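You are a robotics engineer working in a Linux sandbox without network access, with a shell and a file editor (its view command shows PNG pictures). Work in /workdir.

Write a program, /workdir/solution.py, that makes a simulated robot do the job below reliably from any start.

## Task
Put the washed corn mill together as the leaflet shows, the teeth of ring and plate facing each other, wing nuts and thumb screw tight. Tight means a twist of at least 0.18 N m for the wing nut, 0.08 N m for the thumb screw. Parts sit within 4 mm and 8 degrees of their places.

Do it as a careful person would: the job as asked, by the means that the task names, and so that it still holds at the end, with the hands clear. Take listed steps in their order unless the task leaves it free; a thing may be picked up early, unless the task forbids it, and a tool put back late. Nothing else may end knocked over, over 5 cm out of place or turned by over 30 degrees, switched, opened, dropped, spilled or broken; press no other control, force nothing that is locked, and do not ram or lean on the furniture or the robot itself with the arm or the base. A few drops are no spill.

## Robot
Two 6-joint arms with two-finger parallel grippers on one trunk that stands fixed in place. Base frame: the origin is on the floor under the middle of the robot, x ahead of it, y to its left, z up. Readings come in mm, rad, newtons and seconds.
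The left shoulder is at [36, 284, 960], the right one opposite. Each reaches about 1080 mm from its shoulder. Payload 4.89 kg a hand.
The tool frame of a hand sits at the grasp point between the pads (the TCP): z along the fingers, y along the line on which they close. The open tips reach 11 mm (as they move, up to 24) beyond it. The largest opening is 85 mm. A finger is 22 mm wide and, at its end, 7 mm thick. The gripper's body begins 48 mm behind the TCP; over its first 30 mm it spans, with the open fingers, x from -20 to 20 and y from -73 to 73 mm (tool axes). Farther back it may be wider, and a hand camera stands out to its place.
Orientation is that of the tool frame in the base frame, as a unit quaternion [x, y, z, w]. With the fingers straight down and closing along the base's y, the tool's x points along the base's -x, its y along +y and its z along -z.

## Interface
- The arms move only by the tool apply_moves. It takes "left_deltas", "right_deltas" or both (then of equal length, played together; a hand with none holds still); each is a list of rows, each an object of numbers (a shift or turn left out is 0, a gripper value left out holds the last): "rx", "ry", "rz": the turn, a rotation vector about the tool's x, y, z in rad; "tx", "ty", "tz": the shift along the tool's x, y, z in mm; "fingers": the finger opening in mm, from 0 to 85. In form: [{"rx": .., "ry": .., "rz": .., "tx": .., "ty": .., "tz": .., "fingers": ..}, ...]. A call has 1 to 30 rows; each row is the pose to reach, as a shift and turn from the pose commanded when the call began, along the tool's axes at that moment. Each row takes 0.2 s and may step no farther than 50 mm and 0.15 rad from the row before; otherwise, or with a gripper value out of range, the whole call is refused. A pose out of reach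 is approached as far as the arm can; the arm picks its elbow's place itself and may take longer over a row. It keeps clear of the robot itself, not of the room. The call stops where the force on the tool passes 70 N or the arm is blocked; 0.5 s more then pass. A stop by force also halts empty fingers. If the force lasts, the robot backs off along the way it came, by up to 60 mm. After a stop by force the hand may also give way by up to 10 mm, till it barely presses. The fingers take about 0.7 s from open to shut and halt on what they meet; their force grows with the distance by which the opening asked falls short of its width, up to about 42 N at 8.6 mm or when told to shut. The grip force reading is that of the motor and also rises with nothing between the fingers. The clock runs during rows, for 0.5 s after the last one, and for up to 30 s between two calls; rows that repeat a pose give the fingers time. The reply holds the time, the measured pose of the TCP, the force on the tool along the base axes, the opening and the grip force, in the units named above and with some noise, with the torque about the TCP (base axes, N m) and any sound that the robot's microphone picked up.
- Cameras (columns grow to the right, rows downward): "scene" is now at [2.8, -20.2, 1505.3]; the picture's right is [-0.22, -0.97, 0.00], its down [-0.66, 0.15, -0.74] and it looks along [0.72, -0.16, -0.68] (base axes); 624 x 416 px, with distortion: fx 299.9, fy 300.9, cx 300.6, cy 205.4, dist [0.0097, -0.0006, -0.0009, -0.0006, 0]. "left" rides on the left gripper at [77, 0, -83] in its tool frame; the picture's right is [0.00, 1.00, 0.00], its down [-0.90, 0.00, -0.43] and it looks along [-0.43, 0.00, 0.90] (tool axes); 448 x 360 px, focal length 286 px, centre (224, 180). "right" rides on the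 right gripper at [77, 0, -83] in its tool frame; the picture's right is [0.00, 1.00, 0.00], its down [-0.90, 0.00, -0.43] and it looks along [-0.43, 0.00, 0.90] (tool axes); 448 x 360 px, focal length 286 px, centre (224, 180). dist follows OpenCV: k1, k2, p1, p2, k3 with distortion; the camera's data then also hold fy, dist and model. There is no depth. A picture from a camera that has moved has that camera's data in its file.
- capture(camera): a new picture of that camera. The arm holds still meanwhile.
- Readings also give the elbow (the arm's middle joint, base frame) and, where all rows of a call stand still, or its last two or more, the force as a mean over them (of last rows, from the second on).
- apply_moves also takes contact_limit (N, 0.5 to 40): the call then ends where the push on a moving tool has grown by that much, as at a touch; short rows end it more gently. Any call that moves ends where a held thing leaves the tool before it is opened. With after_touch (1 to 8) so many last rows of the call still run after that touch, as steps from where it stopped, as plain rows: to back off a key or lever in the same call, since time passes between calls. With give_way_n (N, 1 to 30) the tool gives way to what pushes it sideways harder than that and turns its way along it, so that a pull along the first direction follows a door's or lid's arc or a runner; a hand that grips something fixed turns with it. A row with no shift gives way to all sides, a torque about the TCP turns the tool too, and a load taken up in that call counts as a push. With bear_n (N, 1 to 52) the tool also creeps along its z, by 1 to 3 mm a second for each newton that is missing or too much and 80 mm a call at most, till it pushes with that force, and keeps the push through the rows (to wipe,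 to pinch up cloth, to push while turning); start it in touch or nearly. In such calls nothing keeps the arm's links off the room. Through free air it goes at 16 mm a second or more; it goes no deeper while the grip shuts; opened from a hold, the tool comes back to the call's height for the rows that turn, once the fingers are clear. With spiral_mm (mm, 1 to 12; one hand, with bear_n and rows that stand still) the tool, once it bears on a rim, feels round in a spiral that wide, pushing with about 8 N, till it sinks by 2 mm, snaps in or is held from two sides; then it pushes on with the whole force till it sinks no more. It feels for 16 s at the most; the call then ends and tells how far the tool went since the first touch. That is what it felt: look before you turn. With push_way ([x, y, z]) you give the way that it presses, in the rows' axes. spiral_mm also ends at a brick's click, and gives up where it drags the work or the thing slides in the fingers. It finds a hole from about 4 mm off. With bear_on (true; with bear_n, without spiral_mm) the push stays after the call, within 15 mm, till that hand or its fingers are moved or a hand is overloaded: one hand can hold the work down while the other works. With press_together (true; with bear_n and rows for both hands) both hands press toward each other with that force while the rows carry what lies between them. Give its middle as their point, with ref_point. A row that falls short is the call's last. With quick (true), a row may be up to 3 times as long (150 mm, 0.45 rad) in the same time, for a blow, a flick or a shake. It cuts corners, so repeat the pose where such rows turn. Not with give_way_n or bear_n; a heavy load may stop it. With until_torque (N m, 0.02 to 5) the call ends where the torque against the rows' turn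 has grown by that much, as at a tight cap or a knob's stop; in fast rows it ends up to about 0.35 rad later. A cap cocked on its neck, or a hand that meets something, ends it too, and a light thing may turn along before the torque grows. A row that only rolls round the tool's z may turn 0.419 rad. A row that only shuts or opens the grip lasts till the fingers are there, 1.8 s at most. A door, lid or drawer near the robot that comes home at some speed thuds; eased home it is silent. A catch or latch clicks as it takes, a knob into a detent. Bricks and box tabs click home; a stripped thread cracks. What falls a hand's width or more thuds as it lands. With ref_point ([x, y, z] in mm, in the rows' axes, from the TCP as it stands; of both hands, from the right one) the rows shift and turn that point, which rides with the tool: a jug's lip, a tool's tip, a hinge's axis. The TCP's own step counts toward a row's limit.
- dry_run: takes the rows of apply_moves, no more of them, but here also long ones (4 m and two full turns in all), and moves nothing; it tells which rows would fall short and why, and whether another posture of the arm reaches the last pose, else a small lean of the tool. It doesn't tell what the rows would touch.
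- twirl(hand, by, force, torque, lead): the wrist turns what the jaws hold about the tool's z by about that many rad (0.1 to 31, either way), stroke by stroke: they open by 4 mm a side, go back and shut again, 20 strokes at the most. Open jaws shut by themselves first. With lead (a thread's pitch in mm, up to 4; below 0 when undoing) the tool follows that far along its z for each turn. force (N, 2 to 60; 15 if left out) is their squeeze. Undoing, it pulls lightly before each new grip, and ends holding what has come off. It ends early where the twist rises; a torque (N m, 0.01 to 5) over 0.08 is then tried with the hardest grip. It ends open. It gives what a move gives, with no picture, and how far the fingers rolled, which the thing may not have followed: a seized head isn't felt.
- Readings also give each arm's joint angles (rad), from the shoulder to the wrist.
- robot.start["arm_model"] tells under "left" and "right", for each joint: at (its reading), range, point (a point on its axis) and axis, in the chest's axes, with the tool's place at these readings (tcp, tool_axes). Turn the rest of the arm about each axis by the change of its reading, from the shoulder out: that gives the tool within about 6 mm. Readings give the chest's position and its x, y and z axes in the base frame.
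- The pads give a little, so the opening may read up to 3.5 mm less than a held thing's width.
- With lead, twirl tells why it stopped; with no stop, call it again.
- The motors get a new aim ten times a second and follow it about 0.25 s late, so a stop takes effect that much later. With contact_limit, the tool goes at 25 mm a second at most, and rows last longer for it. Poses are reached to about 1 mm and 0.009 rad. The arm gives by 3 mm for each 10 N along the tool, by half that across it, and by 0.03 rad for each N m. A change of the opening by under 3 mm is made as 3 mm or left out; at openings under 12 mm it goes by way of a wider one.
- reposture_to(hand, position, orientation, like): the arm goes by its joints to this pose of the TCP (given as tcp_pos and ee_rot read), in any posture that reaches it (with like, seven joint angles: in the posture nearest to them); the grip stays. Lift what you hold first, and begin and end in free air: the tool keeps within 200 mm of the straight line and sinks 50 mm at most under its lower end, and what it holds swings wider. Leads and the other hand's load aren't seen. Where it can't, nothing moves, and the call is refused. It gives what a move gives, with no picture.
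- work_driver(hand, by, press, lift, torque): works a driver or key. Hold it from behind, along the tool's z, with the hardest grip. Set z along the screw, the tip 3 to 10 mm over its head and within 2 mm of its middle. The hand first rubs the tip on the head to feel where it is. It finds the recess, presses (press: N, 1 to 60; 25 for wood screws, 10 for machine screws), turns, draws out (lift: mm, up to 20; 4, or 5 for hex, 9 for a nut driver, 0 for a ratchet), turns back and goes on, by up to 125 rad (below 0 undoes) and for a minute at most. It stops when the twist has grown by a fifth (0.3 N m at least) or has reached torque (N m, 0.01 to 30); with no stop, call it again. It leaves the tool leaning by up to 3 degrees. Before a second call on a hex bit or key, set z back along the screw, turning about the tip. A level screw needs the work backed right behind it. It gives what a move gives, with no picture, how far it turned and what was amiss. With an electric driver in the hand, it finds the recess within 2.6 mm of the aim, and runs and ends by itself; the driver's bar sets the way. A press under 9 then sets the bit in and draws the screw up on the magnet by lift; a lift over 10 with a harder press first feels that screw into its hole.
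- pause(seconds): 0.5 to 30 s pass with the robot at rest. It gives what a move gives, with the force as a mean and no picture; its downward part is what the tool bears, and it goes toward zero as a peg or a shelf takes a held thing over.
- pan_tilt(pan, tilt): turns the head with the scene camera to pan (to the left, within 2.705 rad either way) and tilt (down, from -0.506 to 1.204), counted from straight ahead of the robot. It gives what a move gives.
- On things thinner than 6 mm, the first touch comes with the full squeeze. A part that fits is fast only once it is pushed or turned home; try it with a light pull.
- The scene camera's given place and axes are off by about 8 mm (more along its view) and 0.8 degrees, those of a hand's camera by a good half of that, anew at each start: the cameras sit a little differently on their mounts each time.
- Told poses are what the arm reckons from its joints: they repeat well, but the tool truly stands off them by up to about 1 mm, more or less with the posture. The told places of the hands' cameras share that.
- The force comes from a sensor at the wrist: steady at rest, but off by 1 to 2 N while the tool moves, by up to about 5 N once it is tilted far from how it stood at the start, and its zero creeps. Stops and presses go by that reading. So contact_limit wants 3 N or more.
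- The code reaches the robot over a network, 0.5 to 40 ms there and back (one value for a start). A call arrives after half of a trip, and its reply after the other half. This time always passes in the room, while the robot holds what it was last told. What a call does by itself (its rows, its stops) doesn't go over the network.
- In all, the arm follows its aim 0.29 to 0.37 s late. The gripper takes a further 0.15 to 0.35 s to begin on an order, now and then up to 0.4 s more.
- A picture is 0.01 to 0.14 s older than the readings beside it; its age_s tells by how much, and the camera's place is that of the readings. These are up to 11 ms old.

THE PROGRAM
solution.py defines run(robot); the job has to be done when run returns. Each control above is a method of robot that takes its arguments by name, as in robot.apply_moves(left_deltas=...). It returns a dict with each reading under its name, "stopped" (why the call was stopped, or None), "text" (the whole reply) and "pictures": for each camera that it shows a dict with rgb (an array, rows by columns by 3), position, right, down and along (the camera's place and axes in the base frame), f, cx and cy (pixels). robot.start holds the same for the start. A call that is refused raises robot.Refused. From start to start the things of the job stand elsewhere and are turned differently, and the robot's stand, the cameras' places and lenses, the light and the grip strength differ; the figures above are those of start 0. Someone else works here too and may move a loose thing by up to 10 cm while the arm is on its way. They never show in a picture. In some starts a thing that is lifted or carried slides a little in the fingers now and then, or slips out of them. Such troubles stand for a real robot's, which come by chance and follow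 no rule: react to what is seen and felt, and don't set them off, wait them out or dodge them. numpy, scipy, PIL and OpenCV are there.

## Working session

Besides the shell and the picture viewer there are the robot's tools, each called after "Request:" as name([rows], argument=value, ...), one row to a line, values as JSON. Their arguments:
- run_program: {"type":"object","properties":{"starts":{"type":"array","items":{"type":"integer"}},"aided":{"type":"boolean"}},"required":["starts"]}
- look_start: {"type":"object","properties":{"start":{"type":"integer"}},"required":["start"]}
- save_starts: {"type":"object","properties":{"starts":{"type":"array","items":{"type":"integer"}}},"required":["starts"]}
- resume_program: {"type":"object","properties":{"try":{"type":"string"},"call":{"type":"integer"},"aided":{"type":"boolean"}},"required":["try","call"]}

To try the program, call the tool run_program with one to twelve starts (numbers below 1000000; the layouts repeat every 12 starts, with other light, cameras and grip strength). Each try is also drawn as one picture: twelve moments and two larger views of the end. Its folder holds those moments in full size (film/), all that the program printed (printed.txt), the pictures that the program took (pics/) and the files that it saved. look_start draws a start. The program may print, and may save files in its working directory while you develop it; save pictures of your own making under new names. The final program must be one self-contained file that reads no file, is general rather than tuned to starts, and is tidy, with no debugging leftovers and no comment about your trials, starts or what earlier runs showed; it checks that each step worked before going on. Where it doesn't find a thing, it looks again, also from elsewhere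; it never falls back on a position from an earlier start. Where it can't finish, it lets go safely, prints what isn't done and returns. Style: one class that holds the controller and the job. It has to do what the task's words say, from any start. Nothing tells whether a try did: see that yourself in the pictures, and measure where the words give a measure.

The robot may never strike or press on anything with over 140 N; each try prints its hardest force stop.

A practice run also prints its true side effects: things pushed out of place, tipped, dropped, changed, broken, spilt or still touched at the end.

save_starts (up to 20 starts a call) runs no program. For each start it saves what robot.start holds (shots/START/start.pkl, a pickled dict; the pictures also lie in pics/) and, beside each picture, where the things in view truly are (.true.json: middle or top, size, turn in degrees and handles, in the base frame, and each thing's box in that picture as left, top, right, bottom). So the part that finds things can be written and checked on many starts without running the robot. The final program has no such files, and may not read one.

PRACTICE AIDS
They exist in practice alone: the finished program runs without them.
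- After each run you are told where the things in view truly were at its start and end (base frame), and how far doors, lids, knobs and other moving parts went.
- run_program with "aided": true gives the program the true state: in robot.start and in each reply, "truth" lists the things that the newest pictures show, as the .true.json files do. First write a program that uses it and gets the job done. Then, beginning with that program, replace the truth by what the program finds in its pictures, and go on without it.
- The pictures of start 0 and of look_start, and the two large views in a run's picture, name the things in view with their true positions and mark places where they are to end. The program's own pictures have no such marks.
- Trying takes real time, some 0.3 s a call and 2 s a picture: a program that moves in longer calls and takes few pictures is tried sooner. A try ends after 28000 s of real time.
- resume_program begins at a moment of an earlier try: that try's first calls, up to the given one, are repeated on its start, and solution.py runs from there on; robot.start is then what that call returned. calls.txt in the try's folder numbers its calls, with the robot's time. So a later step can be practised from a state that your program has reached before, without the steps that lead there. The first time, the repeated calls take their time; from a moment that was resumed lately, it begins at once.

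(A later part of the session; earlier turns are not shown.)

```bash
cd /workdir; cat src/a_geometry.py src/b_models.py
```

```text
"""Puts the corn mill together with two arms, the head camera and the two hand cameras.

Lengths are in mm, angles in rad, and poses are 4 x 4 matrices in the robot's base frame unless
their name says otherwise. The bench frame has its origin on the table top under the face of the
mill's flange: x points to the back of the table, y along the barrel toward its mouth, z up.
"""
import bisect
import itertools
from functools import partial
from types import SimpleNamespace

import cv2
import numpy as np
from scipy.ndimage import gaussian_filter
from scipy.sparse.csgraph import dijkstra
from scipy.spatial import ConvexHull, cKDTree
from scipy.spatial.transform import Rotation

X, Y, Z = np.eye(3)
HANDS = ("left", "right")
DEG = np.pi / 180
BOX_CORNERS = np.array(list(itertools.product((0, 1), repeat=3)))


# ---------------------------------------------------------------------------------------- poses

def unit(v):
    v = np.asarray(v, float)
    return v / np.maximum(np.linalg.norm(v, axis=-1, keepdims=True), 1e-12)


def norm(v):
    return np.linalg.norm(v, axis=-1)


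def by_score(item):
    return item[0]


def pose(axes=None, origin=(0, 0, 0)):
    matrix = np.eye(4)
    if axes is not None:
        matrix[:3, :3] = axes
    matrix[:3, 3] = origin
    return matrix


def shift(vector):
    return pose(None, vector)


def turn(rotation_vector, about=(0, 0, 0)):
    axes = cv2.Rodrigues(np.asarray(rotation_vector, float))[0]
    return pose(axes, about - axes @ about)


def spin(axis, angle):
    c, s = np.cos(angle), np.sin(angle)
    return np.array((((1, 0, 0), (0, c, -s), (0, s, c)), ((c, 0, s), (0, 1, 0), (-s, 0, c)),
                     ((c, -s, 0), (s, c, 0), (0, 0, 1)))[axis])


def inverse(matrix):
    return pose(matrix[:3, :3].T, -matrix[:3, :3].T @ matrix[:3, 3])


def apply(matrix, points):
    return np.asarray(points) @ matrix[:3, :3].T + matrix[:3, 3]


def turn_of(matrix):
    return Rotation.from_matrix(matrix[:3, :3]).as_rotvec()


def small_move(six):
    """The pose for a shift (first three numbers) and a rotation vector (last three)."""
    return shift(six[:3]) @ turn(six[3:])


def six_of(matrix):
    return np.r_[matrix[:3, 3], turn_of(matrix)]


def apart(a, b):
    return norm(a[:3, 3] - b[:3, 3])


def frame(z, y, origin=(0, 0, 0)):
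    """The pose with the given z axis whose y axis is as near as can be to the given one."""
    z = unit(z)
    x = unit(np.cross(y, z))
    return pose(np.c_[x, np.cross(z, x), z], origin)


def angle_between(a, b):
    return float(np.arccos(np.clip(unit(a) @ unit(b), -1, 1)))


def swing(a, b):
    """The rotation vector of the shortest turn that takes direction a to direction b."""
    axis = np.cross(a, b)
    if norm(axis) < 1e-9:
        axis = np.cross(a, X if abs(unit(a)[0]) < 0.9 else Y)
    return unit(axis) * angle_between(a, b)


def direction(azimuth, lean):
    """The unit vector that leans from straight up toward an azimuth."""
    return np.array([np.sin(lean) * np.cos(azimuth), np.sin(lean) * np.sin(azimuth), np.cos(lean)])


def wrap(angle, period=2 * np.pi):
    return (angle + period / 2) % period - period / 2


def corners_of(low, high):
    return (low[:, None] + (high - low)[:, None] * BOX_CORNERS).reshape(-1, 3)


def box_distance(points, low, high):
    """Signed distances of points from boxes that are square to the axes; arrays broadcast."""
    beyond = np.maximum(low - points, points - high)
    return norm(np.maximum(beyond, 0)) + np.minimum(beyond.max(axis=-1), 0)


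# --------------------------------------------------------------------------------------- solids

def hull(points, paint, crease=50 * DEG):
    """A convex piece: its corners, face planes, triangles, and edges with their two normals."""
    points = np.asarray(points, float)
    shape = ConvexHull(points)
    normals = shape.equations[:, :3]
    face, corner = np.nonzero(shape.neighbors > np.arange(len(normals))[:, None])
    other = shape.neighbors[face, corner]
    bend = np.einsum("ij,ij->i", normals[face], normals[other])
    edges = np.stack([points[shape.simplices[face, (corner + 1) % 3]],
                      points[shape.simplices[face, (corner + 2) % 3]],
                      normals[face], normals[other]], axis=1)
    real = bend < 0.99999
    distinct = np.unique(shape.equations.round(4), axis=0, return_index=True)[1]
    return SimpleNamespace(corners=points[shape.vertices], planes=shape.equations[distinct],
                           triangles=points[shape.simplices], edges=edges[real],
                           sharp=bend[real] < np.cos(crease), paint=paint, bore=None)


def block(xs, ys, zs, paint, bevel=0.0):
    corners = np.array(list(itertools.product(xs, ys, zs)), float)
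    if not bevel:
        return hull(corners, paint)
    inward = bevel * np.sign(corners.mean(axis=0) - corners)
    return hull(np.vstack([corners + inward * (1 - axis) for axis in (X, Y, Z)]), paint)


def slab(axis, span, outline, paint):
    """A convex outline, given in the two other coordinates, drawn out along axis 0, 1 or 2."""
    return hull([np.insert(np.array(p, float), axis, end) for p in outline for end in span], paint)


def rod(axis, stations, widths, paint, at=(0, 0), bore=None, floor=0.0):
    """A round piece along axis 0, 1 or 2, with a diameter (and bore) at each of its stations."""
    def circles(places, diameters):
        count = 4 * int(np.ceil(np.sqrt(np.max(diameters)) * 1.3))
        angles = np.arange(count) * 2 * np.pi / count
        circle = np.c_[np.cos(angles), np.sin(angles)] / 2
        return np.vstack([np.insert(circle * width + at, axis, place, axis=1)
                          for place, width in zip(places, np.broadcast_to(diameters, len(places)))])

    piece = hull(circles(stations, widths), paint)
    if bore is not None:
        piece.bore = hull(circles((stations[0] + floor, *stations[1:]), bore), paint)
    return piece


def depth_in(piece, points):
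    """How deep points lie in a piece's material; below zero outside of it."""
    depth = -(points @ piece.planes[:, :3].T + piece.planes[:, 3]).max(axis=1)
    return np.minimum(depth, -depth_in(piece.bore, points)) if piece.bore else depth


def thin_out(points, spacing):
    return points[np.unique(np.floor(points / spacing), axis=0, return_index=True)[1]]


def skin_of(piece, spacing):
    """Points spread over a piece's surface."""
    points = []
    for a, b, c in np.vstack([piece.triangles] + ([piece.bore.triangles] if piece.bore else [])):
        a, b, c = min(((a, b, c), (b, c, a), (c, a, b)), key=lambda t: norm(t[1] - t[2]))
        along = np.linspace(0, 1, int(max(norm(b - a), norm(c - a)) / spacing) + 2)[:, None, None]
        across = np.linspace(b, c, int(norm(c - b) / spacing) + 2)
        points.append((a + along * (across - a)).reshape(-1, 3))
    points = np.vstack(points)
    if piece.bore:
        probes = 0.3 * np.array(list(itertools.product((-1, 1), repeat=3)))
        points = points[np.any([depth_in(piece, points + p) > 0 for p in probes], axis=0)]
    return points


def solid(pieces, spacing=1.5):
    """A thing made of convex pieces, with points along its edges. A piece without paint only
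    takes up room."""
    edges = np.vstack([p.edges for p in pieces if p.paint]
                      + [p.bore.edges[p.bore.sharp] for p in pieces if p.bore])
    sharp = np.concatenate([p.sharp for p in pieces if p.paint])
    rim = np.arange(len(edges)) >= len(sharp)
    sharp = np.r_[sharp, np.ones(rim.sum(), bool)]
    lengths = norm(edges[:, 1] - edges[:, 0])
    counts = np.maximum(1, np.round(lengths / spacing)).astype(int)
    index = np.repeat(np.arange(len(edges)), counts)
    share = np.concatenate([(np.arange(n) + 0.5) / n for n in counts])[:, None]
    points = edges[index, 0] * (1 - share) + edges[index, 1] * share
    outside = np.all([depth_in(p, points) < 0.05 for p in pieces], axis=0)
    index, points = index[outside], points[outside]
    corners = np.vstack([p.corners for p in pieces])
    middle = (corners.min(axis=0) + corners.max(axis=0)) / 2
    for piece in pieces:
        piece.middle = (piece.corners.min(axis=0) + piece.corners.max(axis=0)) / 2
        piece.radius = norm(piece.corners - piece.middle).max()
    return SimpleNamespace(
        pieces=pieces, points=points, tangents=unit(edges[index, 1] - edges[index, 0]),
        normals=edges[index, 2:], sharp=sharp[index], rim=rim[index],
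        lengths=(lengths / counts)[index], corners=corners[ConvexHull(corners).vertices],
        middle=middle, radius=norm(corners - middle).max(), spacing=spacing, skin=None)


def skin(shape):
    if shape.skin is None:
        shape.skin = thin_out(np.vstack([skin_of(p, shape.spacing) for p in shape.pieces]),
                              shape.spacing)
    return shape.skin


def crossing(piece, eye, rays):
    """Where rays from an eye enter and leave a convex piece, in multiples of their lengths."""
    height = (piece.planes[:, :3] @ eye + piece.planes[:, 3])[:, None]
    slope = piece.planes[:, :3] @ rays.T
    slope[np.abs(slope) < 1e-9] = 1e-9
    where = -height / slope
    return np.where(slope < 0, where, 0).max(axis=0), np.where(slope > 0, where, 1e9).min(axis=0)


def first_hit(shape, eye, rays, graze=0.0):
    """For unit rays: the distance to the solid (inf for a miss) and the piece that is met."""
    nearest, met = np.full(len(rays), np.inf), np.full(len(rays), -1)
    for number, piece in enumerate(shape.pieces):
        toward = piece.middle - eye
        near = np.nonzero(toward @ toward - (rays @ toward) ** 2 < piece.radius ** 2)[0]
        if not len(near):
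            continue
        enter, leave = crossing(piece, eye, rays[near])
        if piece.bore:
            first, last = crossing(piece.bore, eye, rays[near])
            enter = np.where((first < enter + 0.01) & (last > enter), last, enter)
        hit = (leave > enter + graze + 0.02) & (enter < nearest[near])
        nearest[near[hit]], met[near[hit]] = enter[hit], number
    return nearest, met


def hidden_by(shape, eye, points):
    sight = points - eye
    return first_hit(shape, eye, unit(sight), graze=0.3)[0] < norm(sight) - 0.6


# ------------------------------------------------------------------------- the mill and its parts

TABLE_TOP = 740.0
AXIS = 149.8  # the height of the barrel's axis
STUD_X, STUD_Y, STUD_FOOT, STUD_TOP = 52.2, 58.6, AXIS - 24.4, AXIS - 3.3
THROAT_Y, THROAT_TOP = -45.1, AXIS + 41.4
RACK_X, RACK_TOP, BOARD_TOP = -205.1, 7.6, 10.3
RING_DROP = 12.5  # how much lower the ring hangs on the shaft than on its spigot
LEAFLET_LEAN = 0.47
WORK_AREA = np.arange(-290, 280, 3), np.arange(-540, 530, 3)
ROUND_THE_MILL = (95, 55), (150, 50), (205, 50), (265, 55)  # azimuths and leans to look from, in degrees
ON_THE_MILL = np.arange(-90, 91, 5), np.arange(-190, 170, 5), np.arange(60, 300, 5)
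PERCHED = 55.0  # a part whose middle is higher than this does not lie on the table
SAFE_AREA = np.array([(-170, -400), (30, 300)])  # what falls here stays on the table and in reach
SCAN_POINTS = np.array([(-180, -90, 0), (-180, -270, 0), (-180, -450, 0), (50, -430, 0), (50, -220, 0),
                        (-180, 90, 0), (-180, 270, 0), (50, 300, 0), (50, 130, 0)], float)
FLOORS = (((RACK_X - 32.7, RACK_X + 32.7), (-348.3, 270.9), (0, RACK_TOP)),  # rack
          ((-64.9, 64.9), (-119.7, 85.7), (0, BOARD_TOP)),                   # mill's board
          ((20.2, 69), (-314.6, -255.2), (0, 7.6)))                          # foot of crank stand


def room_boxes(leaflet):
    """What stands round the mill's end of the table, as (pose, low, high) in the bench frame."""
    level = pose()
    stairs = shift((0, -369, 577)) @ turn(0.574 * X)
    pump_leaflet = shift((142, 386, 0)) @ turn(LEAFLET_LEAN * Y)
    boxes = [(level, (-295, -548, -740), (520, 915, 0)),          # table
             (level, (-360, 950, -740), (600, 1500, 1200)),       # side wall
             (level, (-250, 535, 0), (40, 900, 175)),             # pump
             (level, (-215, 363, 0), (5, 540, 26)),               # tray and impeller
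             (pump_leaflet, (0, -215, 0), (12, 215, 305)),
             (leaflet, (-10, -222, 0), (12, 222, 310)),
             (stairs, (-101, -1500, -3), (600, 1500, 400)),       # stringers
             (stairs, (-250, -1500, 105), (600, 1500, 1200))]     # treads and railing
    boxes += [(level, *np.transpose(spans)) for spans in FLOORS]
    return (np.array([inverse(b[0]) for b in boxes]), np.array([b[1] for b in boxes], float),
            np.array([b[2] for b in boxes], float))


def mill_body():
    on_axis = (0, AXIS)
    column = [((-89.6, 20), (-38.4, 20)), ((-73.7, 48.5), (-48.4, 48.5)),
              ((-70.1, 100), (-44.4, 100)), ((-76.3, 128.2), (-28.5, 128.2))]
    pieces = [rod(1, (-84, 7.1), 37, "steel", on_axis, bore=33),
              rod(1, (-90.5, -5.9), 45.8, "steel", on_axis, bore=35, floor=7),
              rod(1, (-5.9, 0), 61.7, "steel", on_axis, bore=35),
              rod(1, (-105.1, -90), 27.6, "steel", on_axis, bore=14.7),
              rod(2, (AXIS + 12, THROAT_TOP), 42, "steel", (0, THROAT_Y), bore=31),
              block((-37.9, 37.9), (-98.1, -30.8), (9, 20), "steel", 1),
              block(*FLOORS[1], "pine"), rod(2, (BOARD_TOP, 14.3), 60, "pine", (0, 21), bore=51)]
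    pieces += [slab(0, (-9, 9), low + high, "steel") for low, high in itertools.pairwise(column)]
    for s in (1, -1):
        pieces += [block((s * 44.1, s * 60.4), (-10, 70), (AXIS - 33.7, STUD_FOOT), "steel", 1),
                   block((s * 22, s * 60.4), (-13.4, -0.7), (AXIS - 33.7, AXIS - 6.5), "steel", 1),
                   rod(2, (STUD_FOOT, STUD_TOP), 5.4, "steel", (s * STUD_X, STUD_Y))]
    return solid(pieces, 2)


def stands():
    """The drying rack with its slots and cradles, and the stands for crank and hopper."""
    pieces = [block(*FLOORS[0], "pine"), block(*FLOORS[2], "pine"),
              rod(2, (RACK_TOP, 19), 15.4, "pine", (RACK_X, -325.6), bore=7),
              block((34.5, 54.7), (-273.5, -258.5), (7, 147), "pine"),
              rod(1, (-312.3, -273), 13.7, "pine", (44.6, 135.4)),
              rod(2, (0, 20), 58, "pine", (-86, -319.5), bore=32)]
    pieces += [block((RACK_X - 16, RACK_X + 16), (y - 2.4, y + 2.4), (RACK_TOP, 21), "pine")
               for y in (28.3, 14.9, -37.2, -49.5)]
    chocks = (((15, 22.7), (18, 25), 13), ((15, 22.7), (-47, -40), 13), ((12, 18), (152, 203), 12),
              ((8, 14), (-105, -89), 11), ((9, 15), (-157, -145), 11))
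    pieces += [block(RACK_X + s * np.array(xs), ys, (RACK_TOP, top), "pine")
               for xs, ys, top in chocks for s in (1, -1)]
    return solid(pieces, 2.5)


def grip(at, across, width, play=4.0, cost=0.0, rough=False):
    """A place to hold a part by; its middle may lie up to `play` beside that of the pads. A rough
    grip is good enough to move a part on the table, but not to seat it."""
    return SimpleNamespace(at=np.array(at, float), across=across, width=width, play=play, cost=cost,
                           rough=rough)


def rough(at, across, width, play=0.0):
    return grip(at, across, width, play, cost=6, rough=True)


def slanting_grips(shape, angles):
    """Rough grips from corner to corner of a part that lies with its y axis upright."""
    for angle in angles:
        across = spin(1, angle * DEG) @ X
        along = shape.corners @ across
        ends = np.array([shape.corners[np.abs(along - end) < 0.3].mean(axis=0)
                         for end in (along.min(), along.max())]) * (1, 0, 1)
        offset = norm(np.cross(ends[1] - ends[0], across)) / 2
        if offset < 9.5:
            yield grip(ends.mean(axis=0), across, np.ptp(along), 9.5 - offset, 5 + offset / 3, True)


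def kind_of(name, pieces, rests, grips, round_=False, twins=(), spacing=1.5, teeth=0, handy=1, slants=(),
            brinks=()):
    """A kind of part. Rests are the directions in it that can point up while it lies still; the
    first `handy` ones are those to lay it down in. Let go at the tilt of a brink (degrees), it tips
    into one of them. Twins are the half turns that leave it looking the same, teeth the side of z
    that has them."""
    shape = solid(pieces, spacing)
    cell = np.sqrt(shape.radius) / 3.2
    return SimpleNamespace(name=name, shape=shape, cell=cell, points=thin_out(skin(shape), 0.8 * cell),
                           coarse=thin_out(skin(shape), 1.6 * cell), grasps=None,
                           paint=pieces[0].paint, paints={p.paint for p in pieces} - {None},
                           rests=unit(rests), grips=grips + list(slanting_grips(shape, slants)),
                           round=round_, teeth=teeth, handy=handy,
                           brinks=[direction(0, tilt * DEG) for tilt in brinks],
                           twins=[pose()] + [turn(np.pi * axis) for axis in twins])


def part_kinds():
    wing = [(6, 2.3), (17, 9.5), (17, 19), (15.5, 20.6), (8.4, 20.6), (6, 13)]
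    yield kind_of("auger", [rod(2, (-93.8, 94.2), 13.6, "steel"),
                         rod(2, (-30.3, 53.6), 18.6, "steel"), rod(2, (-24, 47.5), 25, None),
                         rod(2, (-21, -20), 31.6, None), rod(2, (43.5, 44.5), 31.6, None)],
               [X], [grip((0, 0, 73), X, 14, 0), grip((0, 0, -50), X, 14, 8, cost=2), rough((0, 0, -77), X, 14)],
               round_=True, spacing=2)
    yield kind_of("ring", [rod(2, (0, 6.6), 58, "iron", bore=39.6)], [X, Z, -Z],
               [grip((0, 0, 3.3), X, 58, 9.5), rough((22.7, 0, 3.3), X, 12.6), rough((24.4, 0, 3.3), Z, 6.6)],
               round_=True, teeth=1)
    yield kind_of("plate", [rod(2, (0, 6.6), 58, "iron", bore=16.4),
                         rod(2, (6.6, 18.5), 24, "iron", bore=16.4)],
               [Z, X, (0.47, 0, -0.88), -Z, (1, 0, 0.3), (1, 0, -0.3)],
               [grip((0, 0, 3.3), X, 58, 8), grip((0, 0, 13), X, 24, 8), rough((23, 0, 3.3), Z, 6.6)],
               round_=True, teeth=-1, handy=2)
    yield kind_of("collar", [rod(2, (-7.8, 7.8), 21.8, "brass", bore=15)], [X, Z],
               [grip((0, 0, 0), X, 21.8, 7), grip((0, 0, 0), Z, 15.6, cost=2)], round_=True, twins=[X], spacing=1,
               slants=(25, 50))
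    yield kind_of("yoke", [block((-64.2, 64.2), (-10.8, 10.8), (0, 8.8), "steel"),
                        block((-10.7, 10.7), (-8.7, 8.7), (6, 36.7), "steel", 1.3),
                        rod(1, (-12.3, 30.8), 7.2, "steel", (0, 24)),
                        rod(1, (8.7, 14.1), 15.7, "brass", (0, 24)),
                        rod(1, (30.8, 40), 21.3, "brass", (0, 24))]
               + [rod(2, (8, 8.81), 7.3, "steel", (s * STUD_X, 0)) for s in (1, -1)],
               [Z, (0, 1, 0.1), (0, -0.4, 0.9), (0, -0.6, -0.8), (0.46, 0, -0.89), (-0.46, 0, -0.89)],
               [grip((0, 0, 25), X, 21.4), grip((0, 35.4, 24), X, 21.3, cost=2)]
               + [grip((x, 0, z), Y, 21.6, 0, abs(x) / 9) for x in (27, -27, 42, -42) for z in (6, 8.5)]
               + [rough((x, 0, 4.4), Z, 8.8) for x in (26, -26, 44, -44)]
               + [grip((x, 0, 8.5), spin(2, skew) @ Y, 21.6 + 27 * abs(skew), 0, 3 + 5 * abs(skew), True)
                  for x in (29, -29) for skew in np.linspace(-0.45, 0.45, 6)])
    yield kind_of("wing nut", [rod(2, (0, 11.7), 15, "brass", bore=6.4)]
               + [slab(1, (-1.8, 1.8), [(s * x, z) for x, z in wing], "brass") for s in (1, -1)],
               [Y, Z, -Z, (0, 0.87, -0.5), (0.34, 0.93, 0.1), (-0.34, 0.93, 0.1)],
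               [grip((0, 0, 14.3), X, 34, 8)], twins=[Z], spacing=1, handy=2, slants=(20, 40, 55, 90, -55, -40, -20))
    yield kind_of("spacer", [rod(2, (-6.1, 6.1), 27.2, "nylon", bore=16.5)], [X, Z],
               [grip((0, 0, 0), X, 27.2, 8), grip((0, 0, 0), Z, 12.2, cost=2)], round_=True, twins=[X], spacing=1,
               slants=(20, 40, 60))
    yield kind_of("crank", [rod(1, (-70.5, -52.3, -24.6, -3.7), (18.2, 25.4, 23.8, 15.8), "red",
                             (0, -100)),
                         rod(1, (-9.7, 9.7), 26, "steel", bore=16),
                         rod(2, (9, 23.9), 15.8, "steel", bore=8.3),
                         block((-6.4, 6.4), (-1, 7), (-100, -10), "steel", 1),
                         rod(1, (-3.7, 6.5), 20, "steel", (0, -100))],
               [(0, -1, 0.033), (1, 0, -0.03), (-1, 0, -0.03)],
               [grip((0, 0, 0), spin(1, roll * DEG) @ X, 26) for roll in (0, 11, -11)]
               + [grip((0, -6, 0), X, 26, cost=0.3)]
               + [rough((0, -40, -100), across, 24.6) for across in (X, Z)]
               + [rough((0, 3, -62), X, 12.8), rough((0, 3, -50), Y, 8)])
    yield kind_of("thumb screw", [block((-11.7, 11.7), (-2.4, 2.4), (3.6, 19), "brass", 0.8),
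                               rod(2, (0, 3.2), 12.4, "brass"), rod(2, (-9.4, 0), 5.3, "steel")],
               [(0, 0.97, -0.23), (0, 0.94, 0.34), (0.35, 0.92, -0.15), (-0.35, 0.92, -0.15), Z],
               [grip((0, 0, 10), X, 23.6, 9)], twins=[Z], spacing=1, slants=(30, 60, 80, -80, -60, -30))
    yield kind_of("hopper", [rod(2, (15, 61.4), (40, 97.8), "steel", bore=(23.8, 92)),
                          rod(2, (0, 15), 30, "steel", bore=23.8),
                          rod(2, (61.4, 76), 97.8, "steel", bore=92)],
               [Z, -Z, (0.87, 0, 0.48)], [grip((46.8, 0, 69), X, 4.2), rough((0, 0, 6), X, 30, 7)],
               brinks=(80, 100), round_=True, spacing=2)
    yield kind_of("lid", [rod(2, (7.7, 12.5), 99.8, "red"), rod(2, (0, 7.7), 88, "red"),
                       rod(2, (12.5, 20), 17.8, "red"),
                       rod(2, (20, 23, 33.6, 35.6), (17.8, 23.6, 23.6, 18.6), "red")],
               [Z, -Z, (0.5, 0, -0.87)], [grip((0, 0, 28.3), X, 23.6), rough((37, 0, 6.25), Z, 12.5, 7)],
               brinks=(25, 40, 55), round_=True, spacing=2)
    yield kind_of("cup", [rod(2, (0, 35.2), (46.7, 60.4), "blue", bore=(42.8, 57), floor=3)],
               [Z, -Z, (0.98, 0, 0.19)],
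               [grip((0, 0, 33), X, 60), rough((0, 0, 17.6), Z, 35.2), rough((0, 0, 9), X, 54, 7)],
               brinks=(20, 100), round_=True)


MILL, STANDS = mill_body(), stands()
KINDS = {part.name: part for part in part_kinds()}
SEARCH_ORDER = ("cup", "lid", "crank", "hopper", "ring", "yoke", "auger", "plate", "spacer",
                "wing nut", "thumb screw", "collar")
RING_IN_RACK = frame(Y, Z, (RACK_X - 1, 18.4, 36.6))
STANDS_HOLD = {"crank": shift((44.6, -299.4, 134.8)) @ turn(0.02 * X), "ring": RING_IN_RACK}


# A threaded part is started this deep. It is run down by fingers that stand `fork` apart, with
# their tips `low` over its base, and tightened to its twist (N m) with the tips `high` over it.
NUT_THREAD = SimpleNamespace(started=5.3, pitch=1.0, fork=22.0, low=9.0, high=14.0, twist=0.18)
SCREW_THREAD = SimpleNamespace(started=2.7, pitch=1.0, fork=18.0, low=8.0, high=8.0, twist=0.08)


def leaflet_steps():
    """The parts in the leaflet's order. Each has its seat and the way out of it, in the frame of
    the bench or of the part that it sits on, and the length over which it is guided there."""
    def part(name, seat, out, guided, clear=0.0, on=None, thread=None):
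        return SimpleNamespace(kind=KINDS[name], seat=seat, out=out, guided=guided, on=on,
                               clear=max(clear, guided) + 10, thread=thread,
                               pose=None, last_seen=None, dead_ends=[], fell=False,
                               fitted=False, tight=thread is None, steps=0)

    def on_axis(y, sag=0.3):
        return frame(Y, Z, (0, y, AXIS - sag))

    crank = part("crank", shift((0, -127, AXIS - 0.3)), -Y, 29, clear=33)
    hopper = part("hopper", shift((0, THROAT_Y, THROAT_TOP - 15)), Z, 15)
    return [part("auger", on_axis(-50.5), Y, 82, clear=153),
            part("ring", on_axis(0), Y, 7.1, clear=43.5),
            part("plate", on_axis(7.5, 0.9), Y, 36),
            part("collar", on_axis(33.8, 0.9), Y, 17.5),
            part("yoke", shift((0, STUD_Y, STUD_FOOT)), Z, 21.1),
            *[part("wing nut", shift((s * STUD_X, STUD_Y, STUD_FOOT + 8.8)), Z, 12.3, thread=NUT_THREAD)
              for s in (1, -1)],
            part("spacer", on_axis(-111.2), -Y, 41, clear=45),
            crank,
            part("thumb screw", shift(23.9 * Z), Z, 9.4, on=crank, thread=SCREW_THREAD),
            hopper,
            part("lid", shift(68.3 * Z), Z, 7.7, on=hopper),
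            part("cup", shift((0, 21, BOARD_TOP)), Z, 4)]
```

```bash
cd /workdir; cat src/c_arm.py
```

```text
# ------------------------------------------------------------------------------------------ arms
# Joint vectors hold the six joints that move. The left arm is the mirror image of the right one.

ARM_BASE = np.array([60.0, -420.0, 960.0])
UPPER_ARM, FOREARM, SIDE_STEP, WRIST_LINK, HAND_LENGTH = 425.0, 392.0, 134.0, 100.0, 242.0
JOINT_LOW = np.array([-2.0, -1.5, 0.16, -1.05, -2.85, -2.98])
JOINT_HIGH = np.array([2.0, 1.9, 2.7, 4.66, 2.85, 2.98])
JOINT_WEIGHT = np.array([1.5, 1.5, 1.0, 0.6, 0.6, 0.3])
STRAIGHT_WRIST = 0.22  # with the fifth joint nearer to zero, a tool pose leaves the posture open
SIDES = (1, -1)
FINGERS_DOWN = np.diag([-1.0, 1.0, -1.0])
MIRROR = {"right": np.eye(4), "left": np.diag([1.0, -1.0, 1.0, 1.0])}
CAMERA_MOUNT = frame((-0.4305, 0, 0.9026), (-0.9026, 0, -0.4305), (76.5, 0, -84.0))
OPEN = 85.0
JOINT_LEVER = np.array([700.0, 600.0, 400.0, 280.0, 250.0, 100.0])
FOLDED = np.array([-0.7, -0.5, 2.1, 1.6, 1.57, 0.0])  # out of the head camera's sight
TRUNK = (np.array([(-150, -560, 0), (-150, -90, 0)]), np.array([(190, 560, 830), (90, 90, 1650)]))
TRAVEL_MARGIN = 14.0
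TRAVEL_HEIGHT = TABLE_TOP + 90  # above every loose part, wherever it may have been put
CARRY_HEIGHT = TABLE_TOP + 40  # a load is kept low, where a fall does little harm


def arm_chain(hand, joints):
    """The tool's pose, and the points that the arm's links run through."""
    swivel, lift, elbow, pitch, yaw, roll = joints
    at_elbow = UPPER_ARM * np.array([np.sin(lift), 0, np.cos(lift)])
    at_wrist = at_elbow + FOREARM * np.array([np.sin(lift + elbow), 0, np.cos(lift + elbow)])
    wrist = spin(1, lift + elbow - pitch)
    axes = wrist @ spin(0, np.pi / 2 - yaw) @ spin(2, -roll) @ FINGERS_DOWN
    last = at_wrist + SIDE_STEP * Y + WRIST_LINK * wrist[:, 0]
    points = [138 * Y, at_elbow + 138 * Y, at_elbow + 7 * Y, at_wrist + 7 * Y,
              at_wrist + SIDE_STEP * Y, last, last + 110 * axes[:, 2]]
    base = MIRROR[hand] @ pose(spin(2, swivel), ARM_BASE)
    return base @ pose(axes, last + HAND_LENGTH * axes[:, 2]) @ MIRROR[hand], apply(base, points)


def postures_for(hand, tools, side):
    """The joints for an array of tool poses, with the wrist bent to one side (1 or -1), and
    whether the arm can take them."""
    mirror = np.diag(MIRROR[hand]).astype(tools.dtype)
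    x, y, z, tcp = (tools[..., :3, :] * mirror * mirror[:3, None]).T
    wrist = [tcp[n] - HAND_LENGTH * z[n] - float(ARM_BASE[n]) for n in range(3)]
    out = np.maximum(np.hypot(wrist[0], wrist[1]), SIDE_STEP)
    swivel = np.arctan2(wrist[1], wrist[0]) - np.arcsin(SIDE_STEP / out)
    cos, sin = np.cos(swivel), np.sin(swivel)
    yaw = side * np.arccos(np.clip(cos * z[1] - sin * z[0], -1, 1))
    slope = np.arctan2(-side * (cos * z[0] + sin * z[1]), -side * z[2])
    level, steep = np.cos(slope), np.sin(slope)
    ahead, up = np.sqrt(out ** 2 - SIDE_STEP ** 2) - WRIST_LINK * level, wrist[2] + WRIST_LINK * steep
    bend = np.clip((ahead ** 2 + up ** 2 - UPPER_ARM ** 2 - FOREARM ** 2) / (2 * UPPER_ARM * FOREARM), -1, 1)
    elbow = np.arccos(bend)
    lift = np.arctan2(ahead, up) - np.arctan2(FOREARM * np.sin(elbow), UPPER_ARM + FOREARM * bend)
    along_x, along_y = (level * (cos * axis[0] + sin * axis[1]) - steep * axis[2] for axis in (x, y))
    joints = np.array([swivel, lift, elbow, wrap(lift + elbow - slope - 1.8) + 1.8, yaw,
                       np.arctan2(along_y, -along_x)]).T
    return joints, (np.all((joints > JOINT_LOW) & (joints < JOINT_HIGH), axis=-1)
                    & (out > SIDE_STEP + 20) & (np.abs(yaw) > STRAIGHT_WRIST))


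def joints_for(hand, tool, side=1):
    joints, possible = postures_for(hand, tool, side)
    return joints if possible else None


def arm_ball_table():
    """Balls that cover the arm: their middles as blends of the chain's points, and their radii."""
    links = ((0, 0.125, 1, 8, 70), (1, 0.33, 1, 3, 86), (2, 0.06, 0.94, 15, 58),  # link, from, to, count, radius
             (2, 1, 1, 1, 70), (3, -0.18, 1, 7, 60), (4, -0.18, 1, 6, 52), (5, -0.18, 0.95, 6, 43))
    knots = np.eye(7)
    balls = [((1 - share) * knots[link] + share * knots[link + 1], radius)
             for link, *shares, radius in links for share in np.linspace(*shares)]
    return np.array([b[0] for b in balls]), np.array([b[1] for b in balls], float)


ARM_BLEND, ARM_RADII = arm_ball_table()
LONG_LINKS = slice(0, 29)  # the balls of the upper arm and forearm, which the hand can fold onto


def arm_points(hand, joints):
    tool, chain = arm_chain(hand, joints)
    return np.vstack([ARM_BLEND @ chain, apply(tool, [-20 * Z])])


FOLDED_ARMS = {hand: arm_points(hand, FOLDED) for hand in HANDS}


def tip_reach(opening):
    """How far the finger tips stand beyond the TCP at an opening."""
    return np.sqrt(57.5 ** 2 - (opening / 2 - 5.6) ** 2) - 33.0


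PADS = [0, 7]  # their numbers among the hand's boxes


def hand_boxes(narrow, wide):
    """Boxes (low and high corners, tool frame) round the hand between two openings."""
    inner, outer = narrow / 2, wide / 2
    long, short = tip_reach(max(narrow, 11.0)), tip_reach(wide)
    finger = [((-11, inner, short - 38), (11, outer + 8, long)),
              ((-8, inner + 6, short - 38), (8, outer + 14, long - 17)),
              ((-19.5, inner + 1, short - 58), (19.5, outer + 20, long - 36)),
              ((-14, inner + 8, short - 60), (14, outer + 31, long - 42)),
              ((-19.5, max(inner - 14, 0), -95), (19.5, outer + 20, long - 53)),
              ((-14, 20, -80), (14, max(outer + 31, 48 + 0.6 * outer), long - 57)),
              ((-14, 20, -95), (14, max(outer + 31, 61 + 0.2 * outer), long - 72))]
    other = [((low[0], -high[1], low[2]), (high[0], -low[1], high[2])) for low, high in finger]
    body = [((-25, -43, -92), (25, 43, -62)), ((-29, -43, -145), (29, 43, -86)),
            ((-39, -30, -145), (39, 30, -86)), ((-53, -18, -121), (-30, 18, -78)),
            ((30, -20, -127), (101, 20, -74))]
    boxes = np.array(finger + other + body, float)
    return boxes[:, 0], boxes[:, 1]


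OPEN_HAND, SHUT_HAND = hand_boxes(OPEN, OPEN), hand_boxes(0, 0)


def other(hand):
    return HANDS[hand == "left"]


def effort(start, goal):
    """A measure of the way between two postures; passing the straight wrist counts extra."""
    return np.abs(goal - start) @ JOINT_WEIGHT + 1.5 * (start[4] * goal[4] < 0)


def strain(joints):
    """A cost for postures near the joints' ends, the stretched elbow or the straight wrist."""
    to_ends = np.minimum(joints - JOINT_LOW, JOINT_HIGH - joints)
    to_straight = np.abs(joints[..., 4]) - STRAIGHT_WRIST
    return 5 * (np.maximum(0.3 - to_ends, 0).sum(axis=-1) + np.maximum(0.3 - to_straight, 0))


def legs(start, goal):
    """The postures of a joint move; through the straight wrist only the fifth joint turns."""
    if start[4] * goal[4] > 0:
        return [start, goal]
    before = start + (goal - start) * start[4] / (start[4] - goal[4])
    after = before.copy()
    after[4] = 0.3 * np.sign(goal[4])
    before[4] = -after[4]
    return [start, before, after, goal]


def sweep(hand, start, goal, step):
    """Tool poses, one for each row, along a straight line in joint space."""
    flips = start[4] * goal[4] < 0
    for count in itertools.count(7 if flips else 1, 2 if flips else 1):
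        tools = [arm_chain(hand, joints)[0] for joints in np.linspace(start, goal, count + 1)]
        steps = np.array([six_of(inverse(a) @ b) for a, b in itertools.pairwise(tools)])
        if (norm(steps[:, :3]).max() < step and norm(steps[:, 3:]).max() < 0.135
                and np.abs(goal - start).max() / count < 0.2):
            return tools[1:]


def line(start, goal, step, turn_step=0.13):
    """Tool poses, one for each row, along a straight line."""
    six = six_of(inverse(start) @ goal)
    count = int(max(norm(six[:3]) / step, norm(six[3:]) / turn_step)) + 1
    return [start @ small_move(six * share) for share in np.arange(1, count + 1) / count]


def polyline(waypoints, step):
    return [tool for start, goal in itertools.pairwise(waypoints) for tool in line(start, goal, step)]


def finger_poses(opening):
    """The two fingers in the tool frame; a finger's origin is at the tip of its gripping face."""
    tip = shift((0, opening / 2, tip_reach(opening)))
    return tip, turn(np.pi * Z) @ tip


FINGER = solid([block((-11.4, 11.4), (-0.3, 7), (-38, 0.4), "black"),
                slab(0, (-7.5, 7.5), [(6, -2), (9, -2), (14, -20), (16, -45), (6, -45)], "black"),
                slab(0, (-20, 20), [(1, -39), (18, -36), (60, -62), (60, -90), (-8, -90)], "black")])


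# ---------------------------------------------------------------------------------------- grasps

ROOM_TO_OPEN = 10.0  # the fingers come and go this much wider than the part
LEAST_GAP, AMPLE_GAP = 0.5, 6.0
CARRY_COST = 4.0  # what one more carry costs by itself
PATIENCE = 36  # so many steps are spent on one part at the most
AWKWARD = 8.0  # a carry that costs more is done only where nothing easier is found
OVER_THE_WINGS = 18.0  # the lift that takes the finger tips off a nut or screw
PLAY = 38 * DEG  # how far loose fingers turn before they take the wings along
STROKE = np.pi + PLAY
PECKS = [np.zeros(2)] + sorted(1.2 * np.array(list(itertools.product(range(-4, 5), range(-2, 3)))),
                               key=lambda offset: norm(offset / (1.6, 1)))[:25]
SLIDES = [shift((x, 0, z)) @ turn(tip * Y, 15 * Z) for x, z, tip in
          itertools.product((-6, 0, 6), (-5, 0, 5), (-0.25, 0, 0.25))]


def gap_to(boxes, points):
    """The least distance between the hand's boxes and points in the tool frame."""
    return box_distance(points[:, None], *boxes).min()


def grasps_of(kind):
    """The ways to hold a part: its pose in the tool frame, with what goes with that."""
    grasps = []
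    for place in kind.grips:
        square = frame(np.cross(place.across, Y if abs(place.across[1]) < 0.9 else X),
                       place.across, place.at)
        asides = np.unique(place.play * np.array([-1, -0.6, 0, 0.6, 1] if place.play > 3 else [-1, 0, 1]))
        flips = (0,) if kind.round and not place.at[0] and place.across is X else (0, np.pi)
        for flip, roll in itertools.product(flips, np.arange(0, 360, 10 if place.rough else 5) * DEG):
            turned = square @ turn(roll * Y) @ turn(flip * Z)
            for aside, depth in itertools.product(asides, (2.5, 4.5, 7, 11)):
                tool = turned @ shift((aside, 0, depth - tip_reach(place.width)))
                grasps.append(SimpleNamespace(held=inverse(tool), tool=tool, grip=place, sound=None,
                                              cost=place.cost + (aside / 8) ** 2 + 10 / depth))
    return grasps


def with_grasps(kind, grasps):
    """Notes grasps in a kind, also as arrays."""
    kind.grasps = grasps
    kind.tools = np.float32([grasp.tool for grasp in grasps])
    kind.widths = np.array([grasp.grip.width for grasp in grasps])
    kind.rough = np.array([grasp.grip.rough for grasp in grasps])
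    kind.costs = np.float32([grasp.cost for grasp in grasps])
    return kind


def is_sound(kind, grasp):
    """Whether only the pads touch the part in a grasp."""
    if grasp.sound is None:
        width = grasp.grip.width
        gaps = box_distance(apply(grasp.held, kind.coarse)[:, None],
                            *hand_boxes(width, width + ROOM_TO_OPEN)).min(axis=0)
        grasp.sound = bool(gaps[PADS].min() > -0.7 and np.delete(gaps, PADS).min() > 1.5)
    return grasp.sound


def distrust(kind, failed, by):
    """Makes the grasps dearer that are like one that has failed."""
    kind.costs[(kind.widths == failed.grip.width)
               & (kind.tools[:, :3, 2] @ failed.tool[:3, 2] > np.cos(15 * DEG))] += by


def lies_low(kind, where):
    """Whether a part lies so flat that the finger tips have to go right down to the table."""
    return kind.name in ("wing nut", "thumb screw") and abs(where[2, 1]) > 0.8 and where[2, 3] < TABLE_TOP + 24


def alike(kind, where, any_turn=False):
    """The poses that are as good as a given one."""
    if kind.round and abs(where[2, 2]) < 0.999:
        where = frame(where[:3, 2], Z, where[:3, 3])
    angles = np.arange(24) * 15 * DEG if kind.round or any_turn else [0]
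    twins = kind.twins[:1] if any_turn else kind.twins
    return [where @ twin @ turn(angle * Z) for twin in twins for angle in angles]


def tipping(kind, where, up):
    """The angle by which a part has to be tipped for one of its directions to point up."""
    ups = [twin[:3, :3].T @ where[2, :3] for twin in kind.twins]
    if kind.round:
        return min(abs(angle_between(up, Z) - angle_between(now, Z)) for now in ups)
    return min(angle_between(up, now) for now in ups)


def unfinished(source, up):
    """What it costs to leave a part with a side up from which no way on is known."""
    return 60 + 15 * (tipping(source.kind, source.poses[0], up) < 0.5) + 5 * angle_between(up, source.kind.rests[0])


def nearest_alike(part, goal, where):
    """Of the poses that are as good as the goal, the one that is least turned from a given one."""
    goal = max((goal @ twin for twin in part.kind.twins), key=lambda option: option[:3, 2] @ where[:3, 2])
    if part.kind.round or part.thread:
        return pose((turn(swing(where[:3, 2], goal[:3, 2])) @ where)[:3, :3], goal[:3, 3])
    return goal


def site_for(kind, poses, out, most_lean=100 * DEG, floor=TABLE_TOP):
    """A place where a part is taken or put, in one of several poses, and the shift that frees it.

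    Its entries pair a grasp with a pose. For each hand, entry and wrist side `costs` holds what the
    posture costs, and for each entry `gaps` holds the room that the hand has there at the most.
    """
    if kind.grasps is None:
        with_grasps(kind, grasps_of(kind))
    heights = np.float32(poses)[:, 2] @ kind.tools
    gaps = heights[..., 3] - floor
    for width in np.unique(kind.widths):
        corners = corners_of(*hand_boxes(width, width + ROOM_TO_OPEN))
        corners = np.float32(corners[ConvexHull(corners).vertices])
        gaps[kind.widths == width] += (heights[kind.widths == width, :, :3] @ corners.T).min(axis=2)
    grasp_of, pose_of = np.nonzero((gaps > LEAST_GAP) & (-heights[..., 2] > np.cos(most_lean)))
    tools = np.float32(poses)[pose_of, :3] @ kind.tools[grasp_of]
    leaning = 1.5 * np.arccos(np.clip(-tools[:, 2, 2], -1, 1)) ** 2
    costs = np.full((2, len(tools), 2), np.inf, np.float32)
    for hand, side in itertools.product(range(2), range(2)):
        joints, possible = postures_for(HANDS[hand], tools, SIDES[side])
        costs[hand, possible, side] = leaning[possible] + strain(joints[possible]) + 0.7 * side
    return SimpleNamespace(kind=kind, poses=poses, out=out, grasp_of=grasp_of, pose_of=pose_of, tools=tools,
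                           costs=costs, gaps=gaps[grasp_of, pose_of], measured=set(), visits={},
                           starts=np.searchsorted(grasp_of, np.arange(len(kind.grasps) + 1)))


def crowding(gaps):
    """The cost of having little room round the hand."""
    return np.where(gaps < LEAST_GAP, np.inf, 6 / (np.clip(gaps, 0, AMPLE_GAP) + 1) - 6 / (AMPLE_GAP + 1))


def least_costs(site):
    """For each hand and grasp: what a visit to a site costs at least."""
    costs = np.full((2, len(site.starts) - 1), np.inf, np.float32)
    used = np.diff(site.starts) > 0
    costs[:, used] = np.minimum.reduceat(np.minimum(*site.costs.T).T + crowding(site.gaps),
                                         site.starts[:-1][used], axis=1)
    return costs


def best_entry(site, hand, grasp):
    """The least cost of a visit with a hand and a grasp, and the index (hand, entry, side)."""
    entries = slice(*site.starts[grasp:grasp + 2])
    costs = site.costs[hand, entries] + crowding(site.gaps[entries])[:, None]
    entry, side = divmod(int(costs.argmin()), 2)
    return costs[entry, side], (hand, entries.start + entry, side)


def similar_entries(site, entry, points, within):
    """The entries at which points of the tool frame are near to where they are at a given one."""
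    entries = np.arange(len(site.tools))
    for number, point in enumerate(np.float32([(*point, 1) for point in points])):
        places = (site.tools[entries] if number else site.tools).reshape(-1, 4) @ point
        offsets = places.reshape(-1, 3) - site.tools[entry] @ point
        entries = entries[np.einsum("ij,ij->i", offsets, offsets) < within ** 2]
    return entries
```

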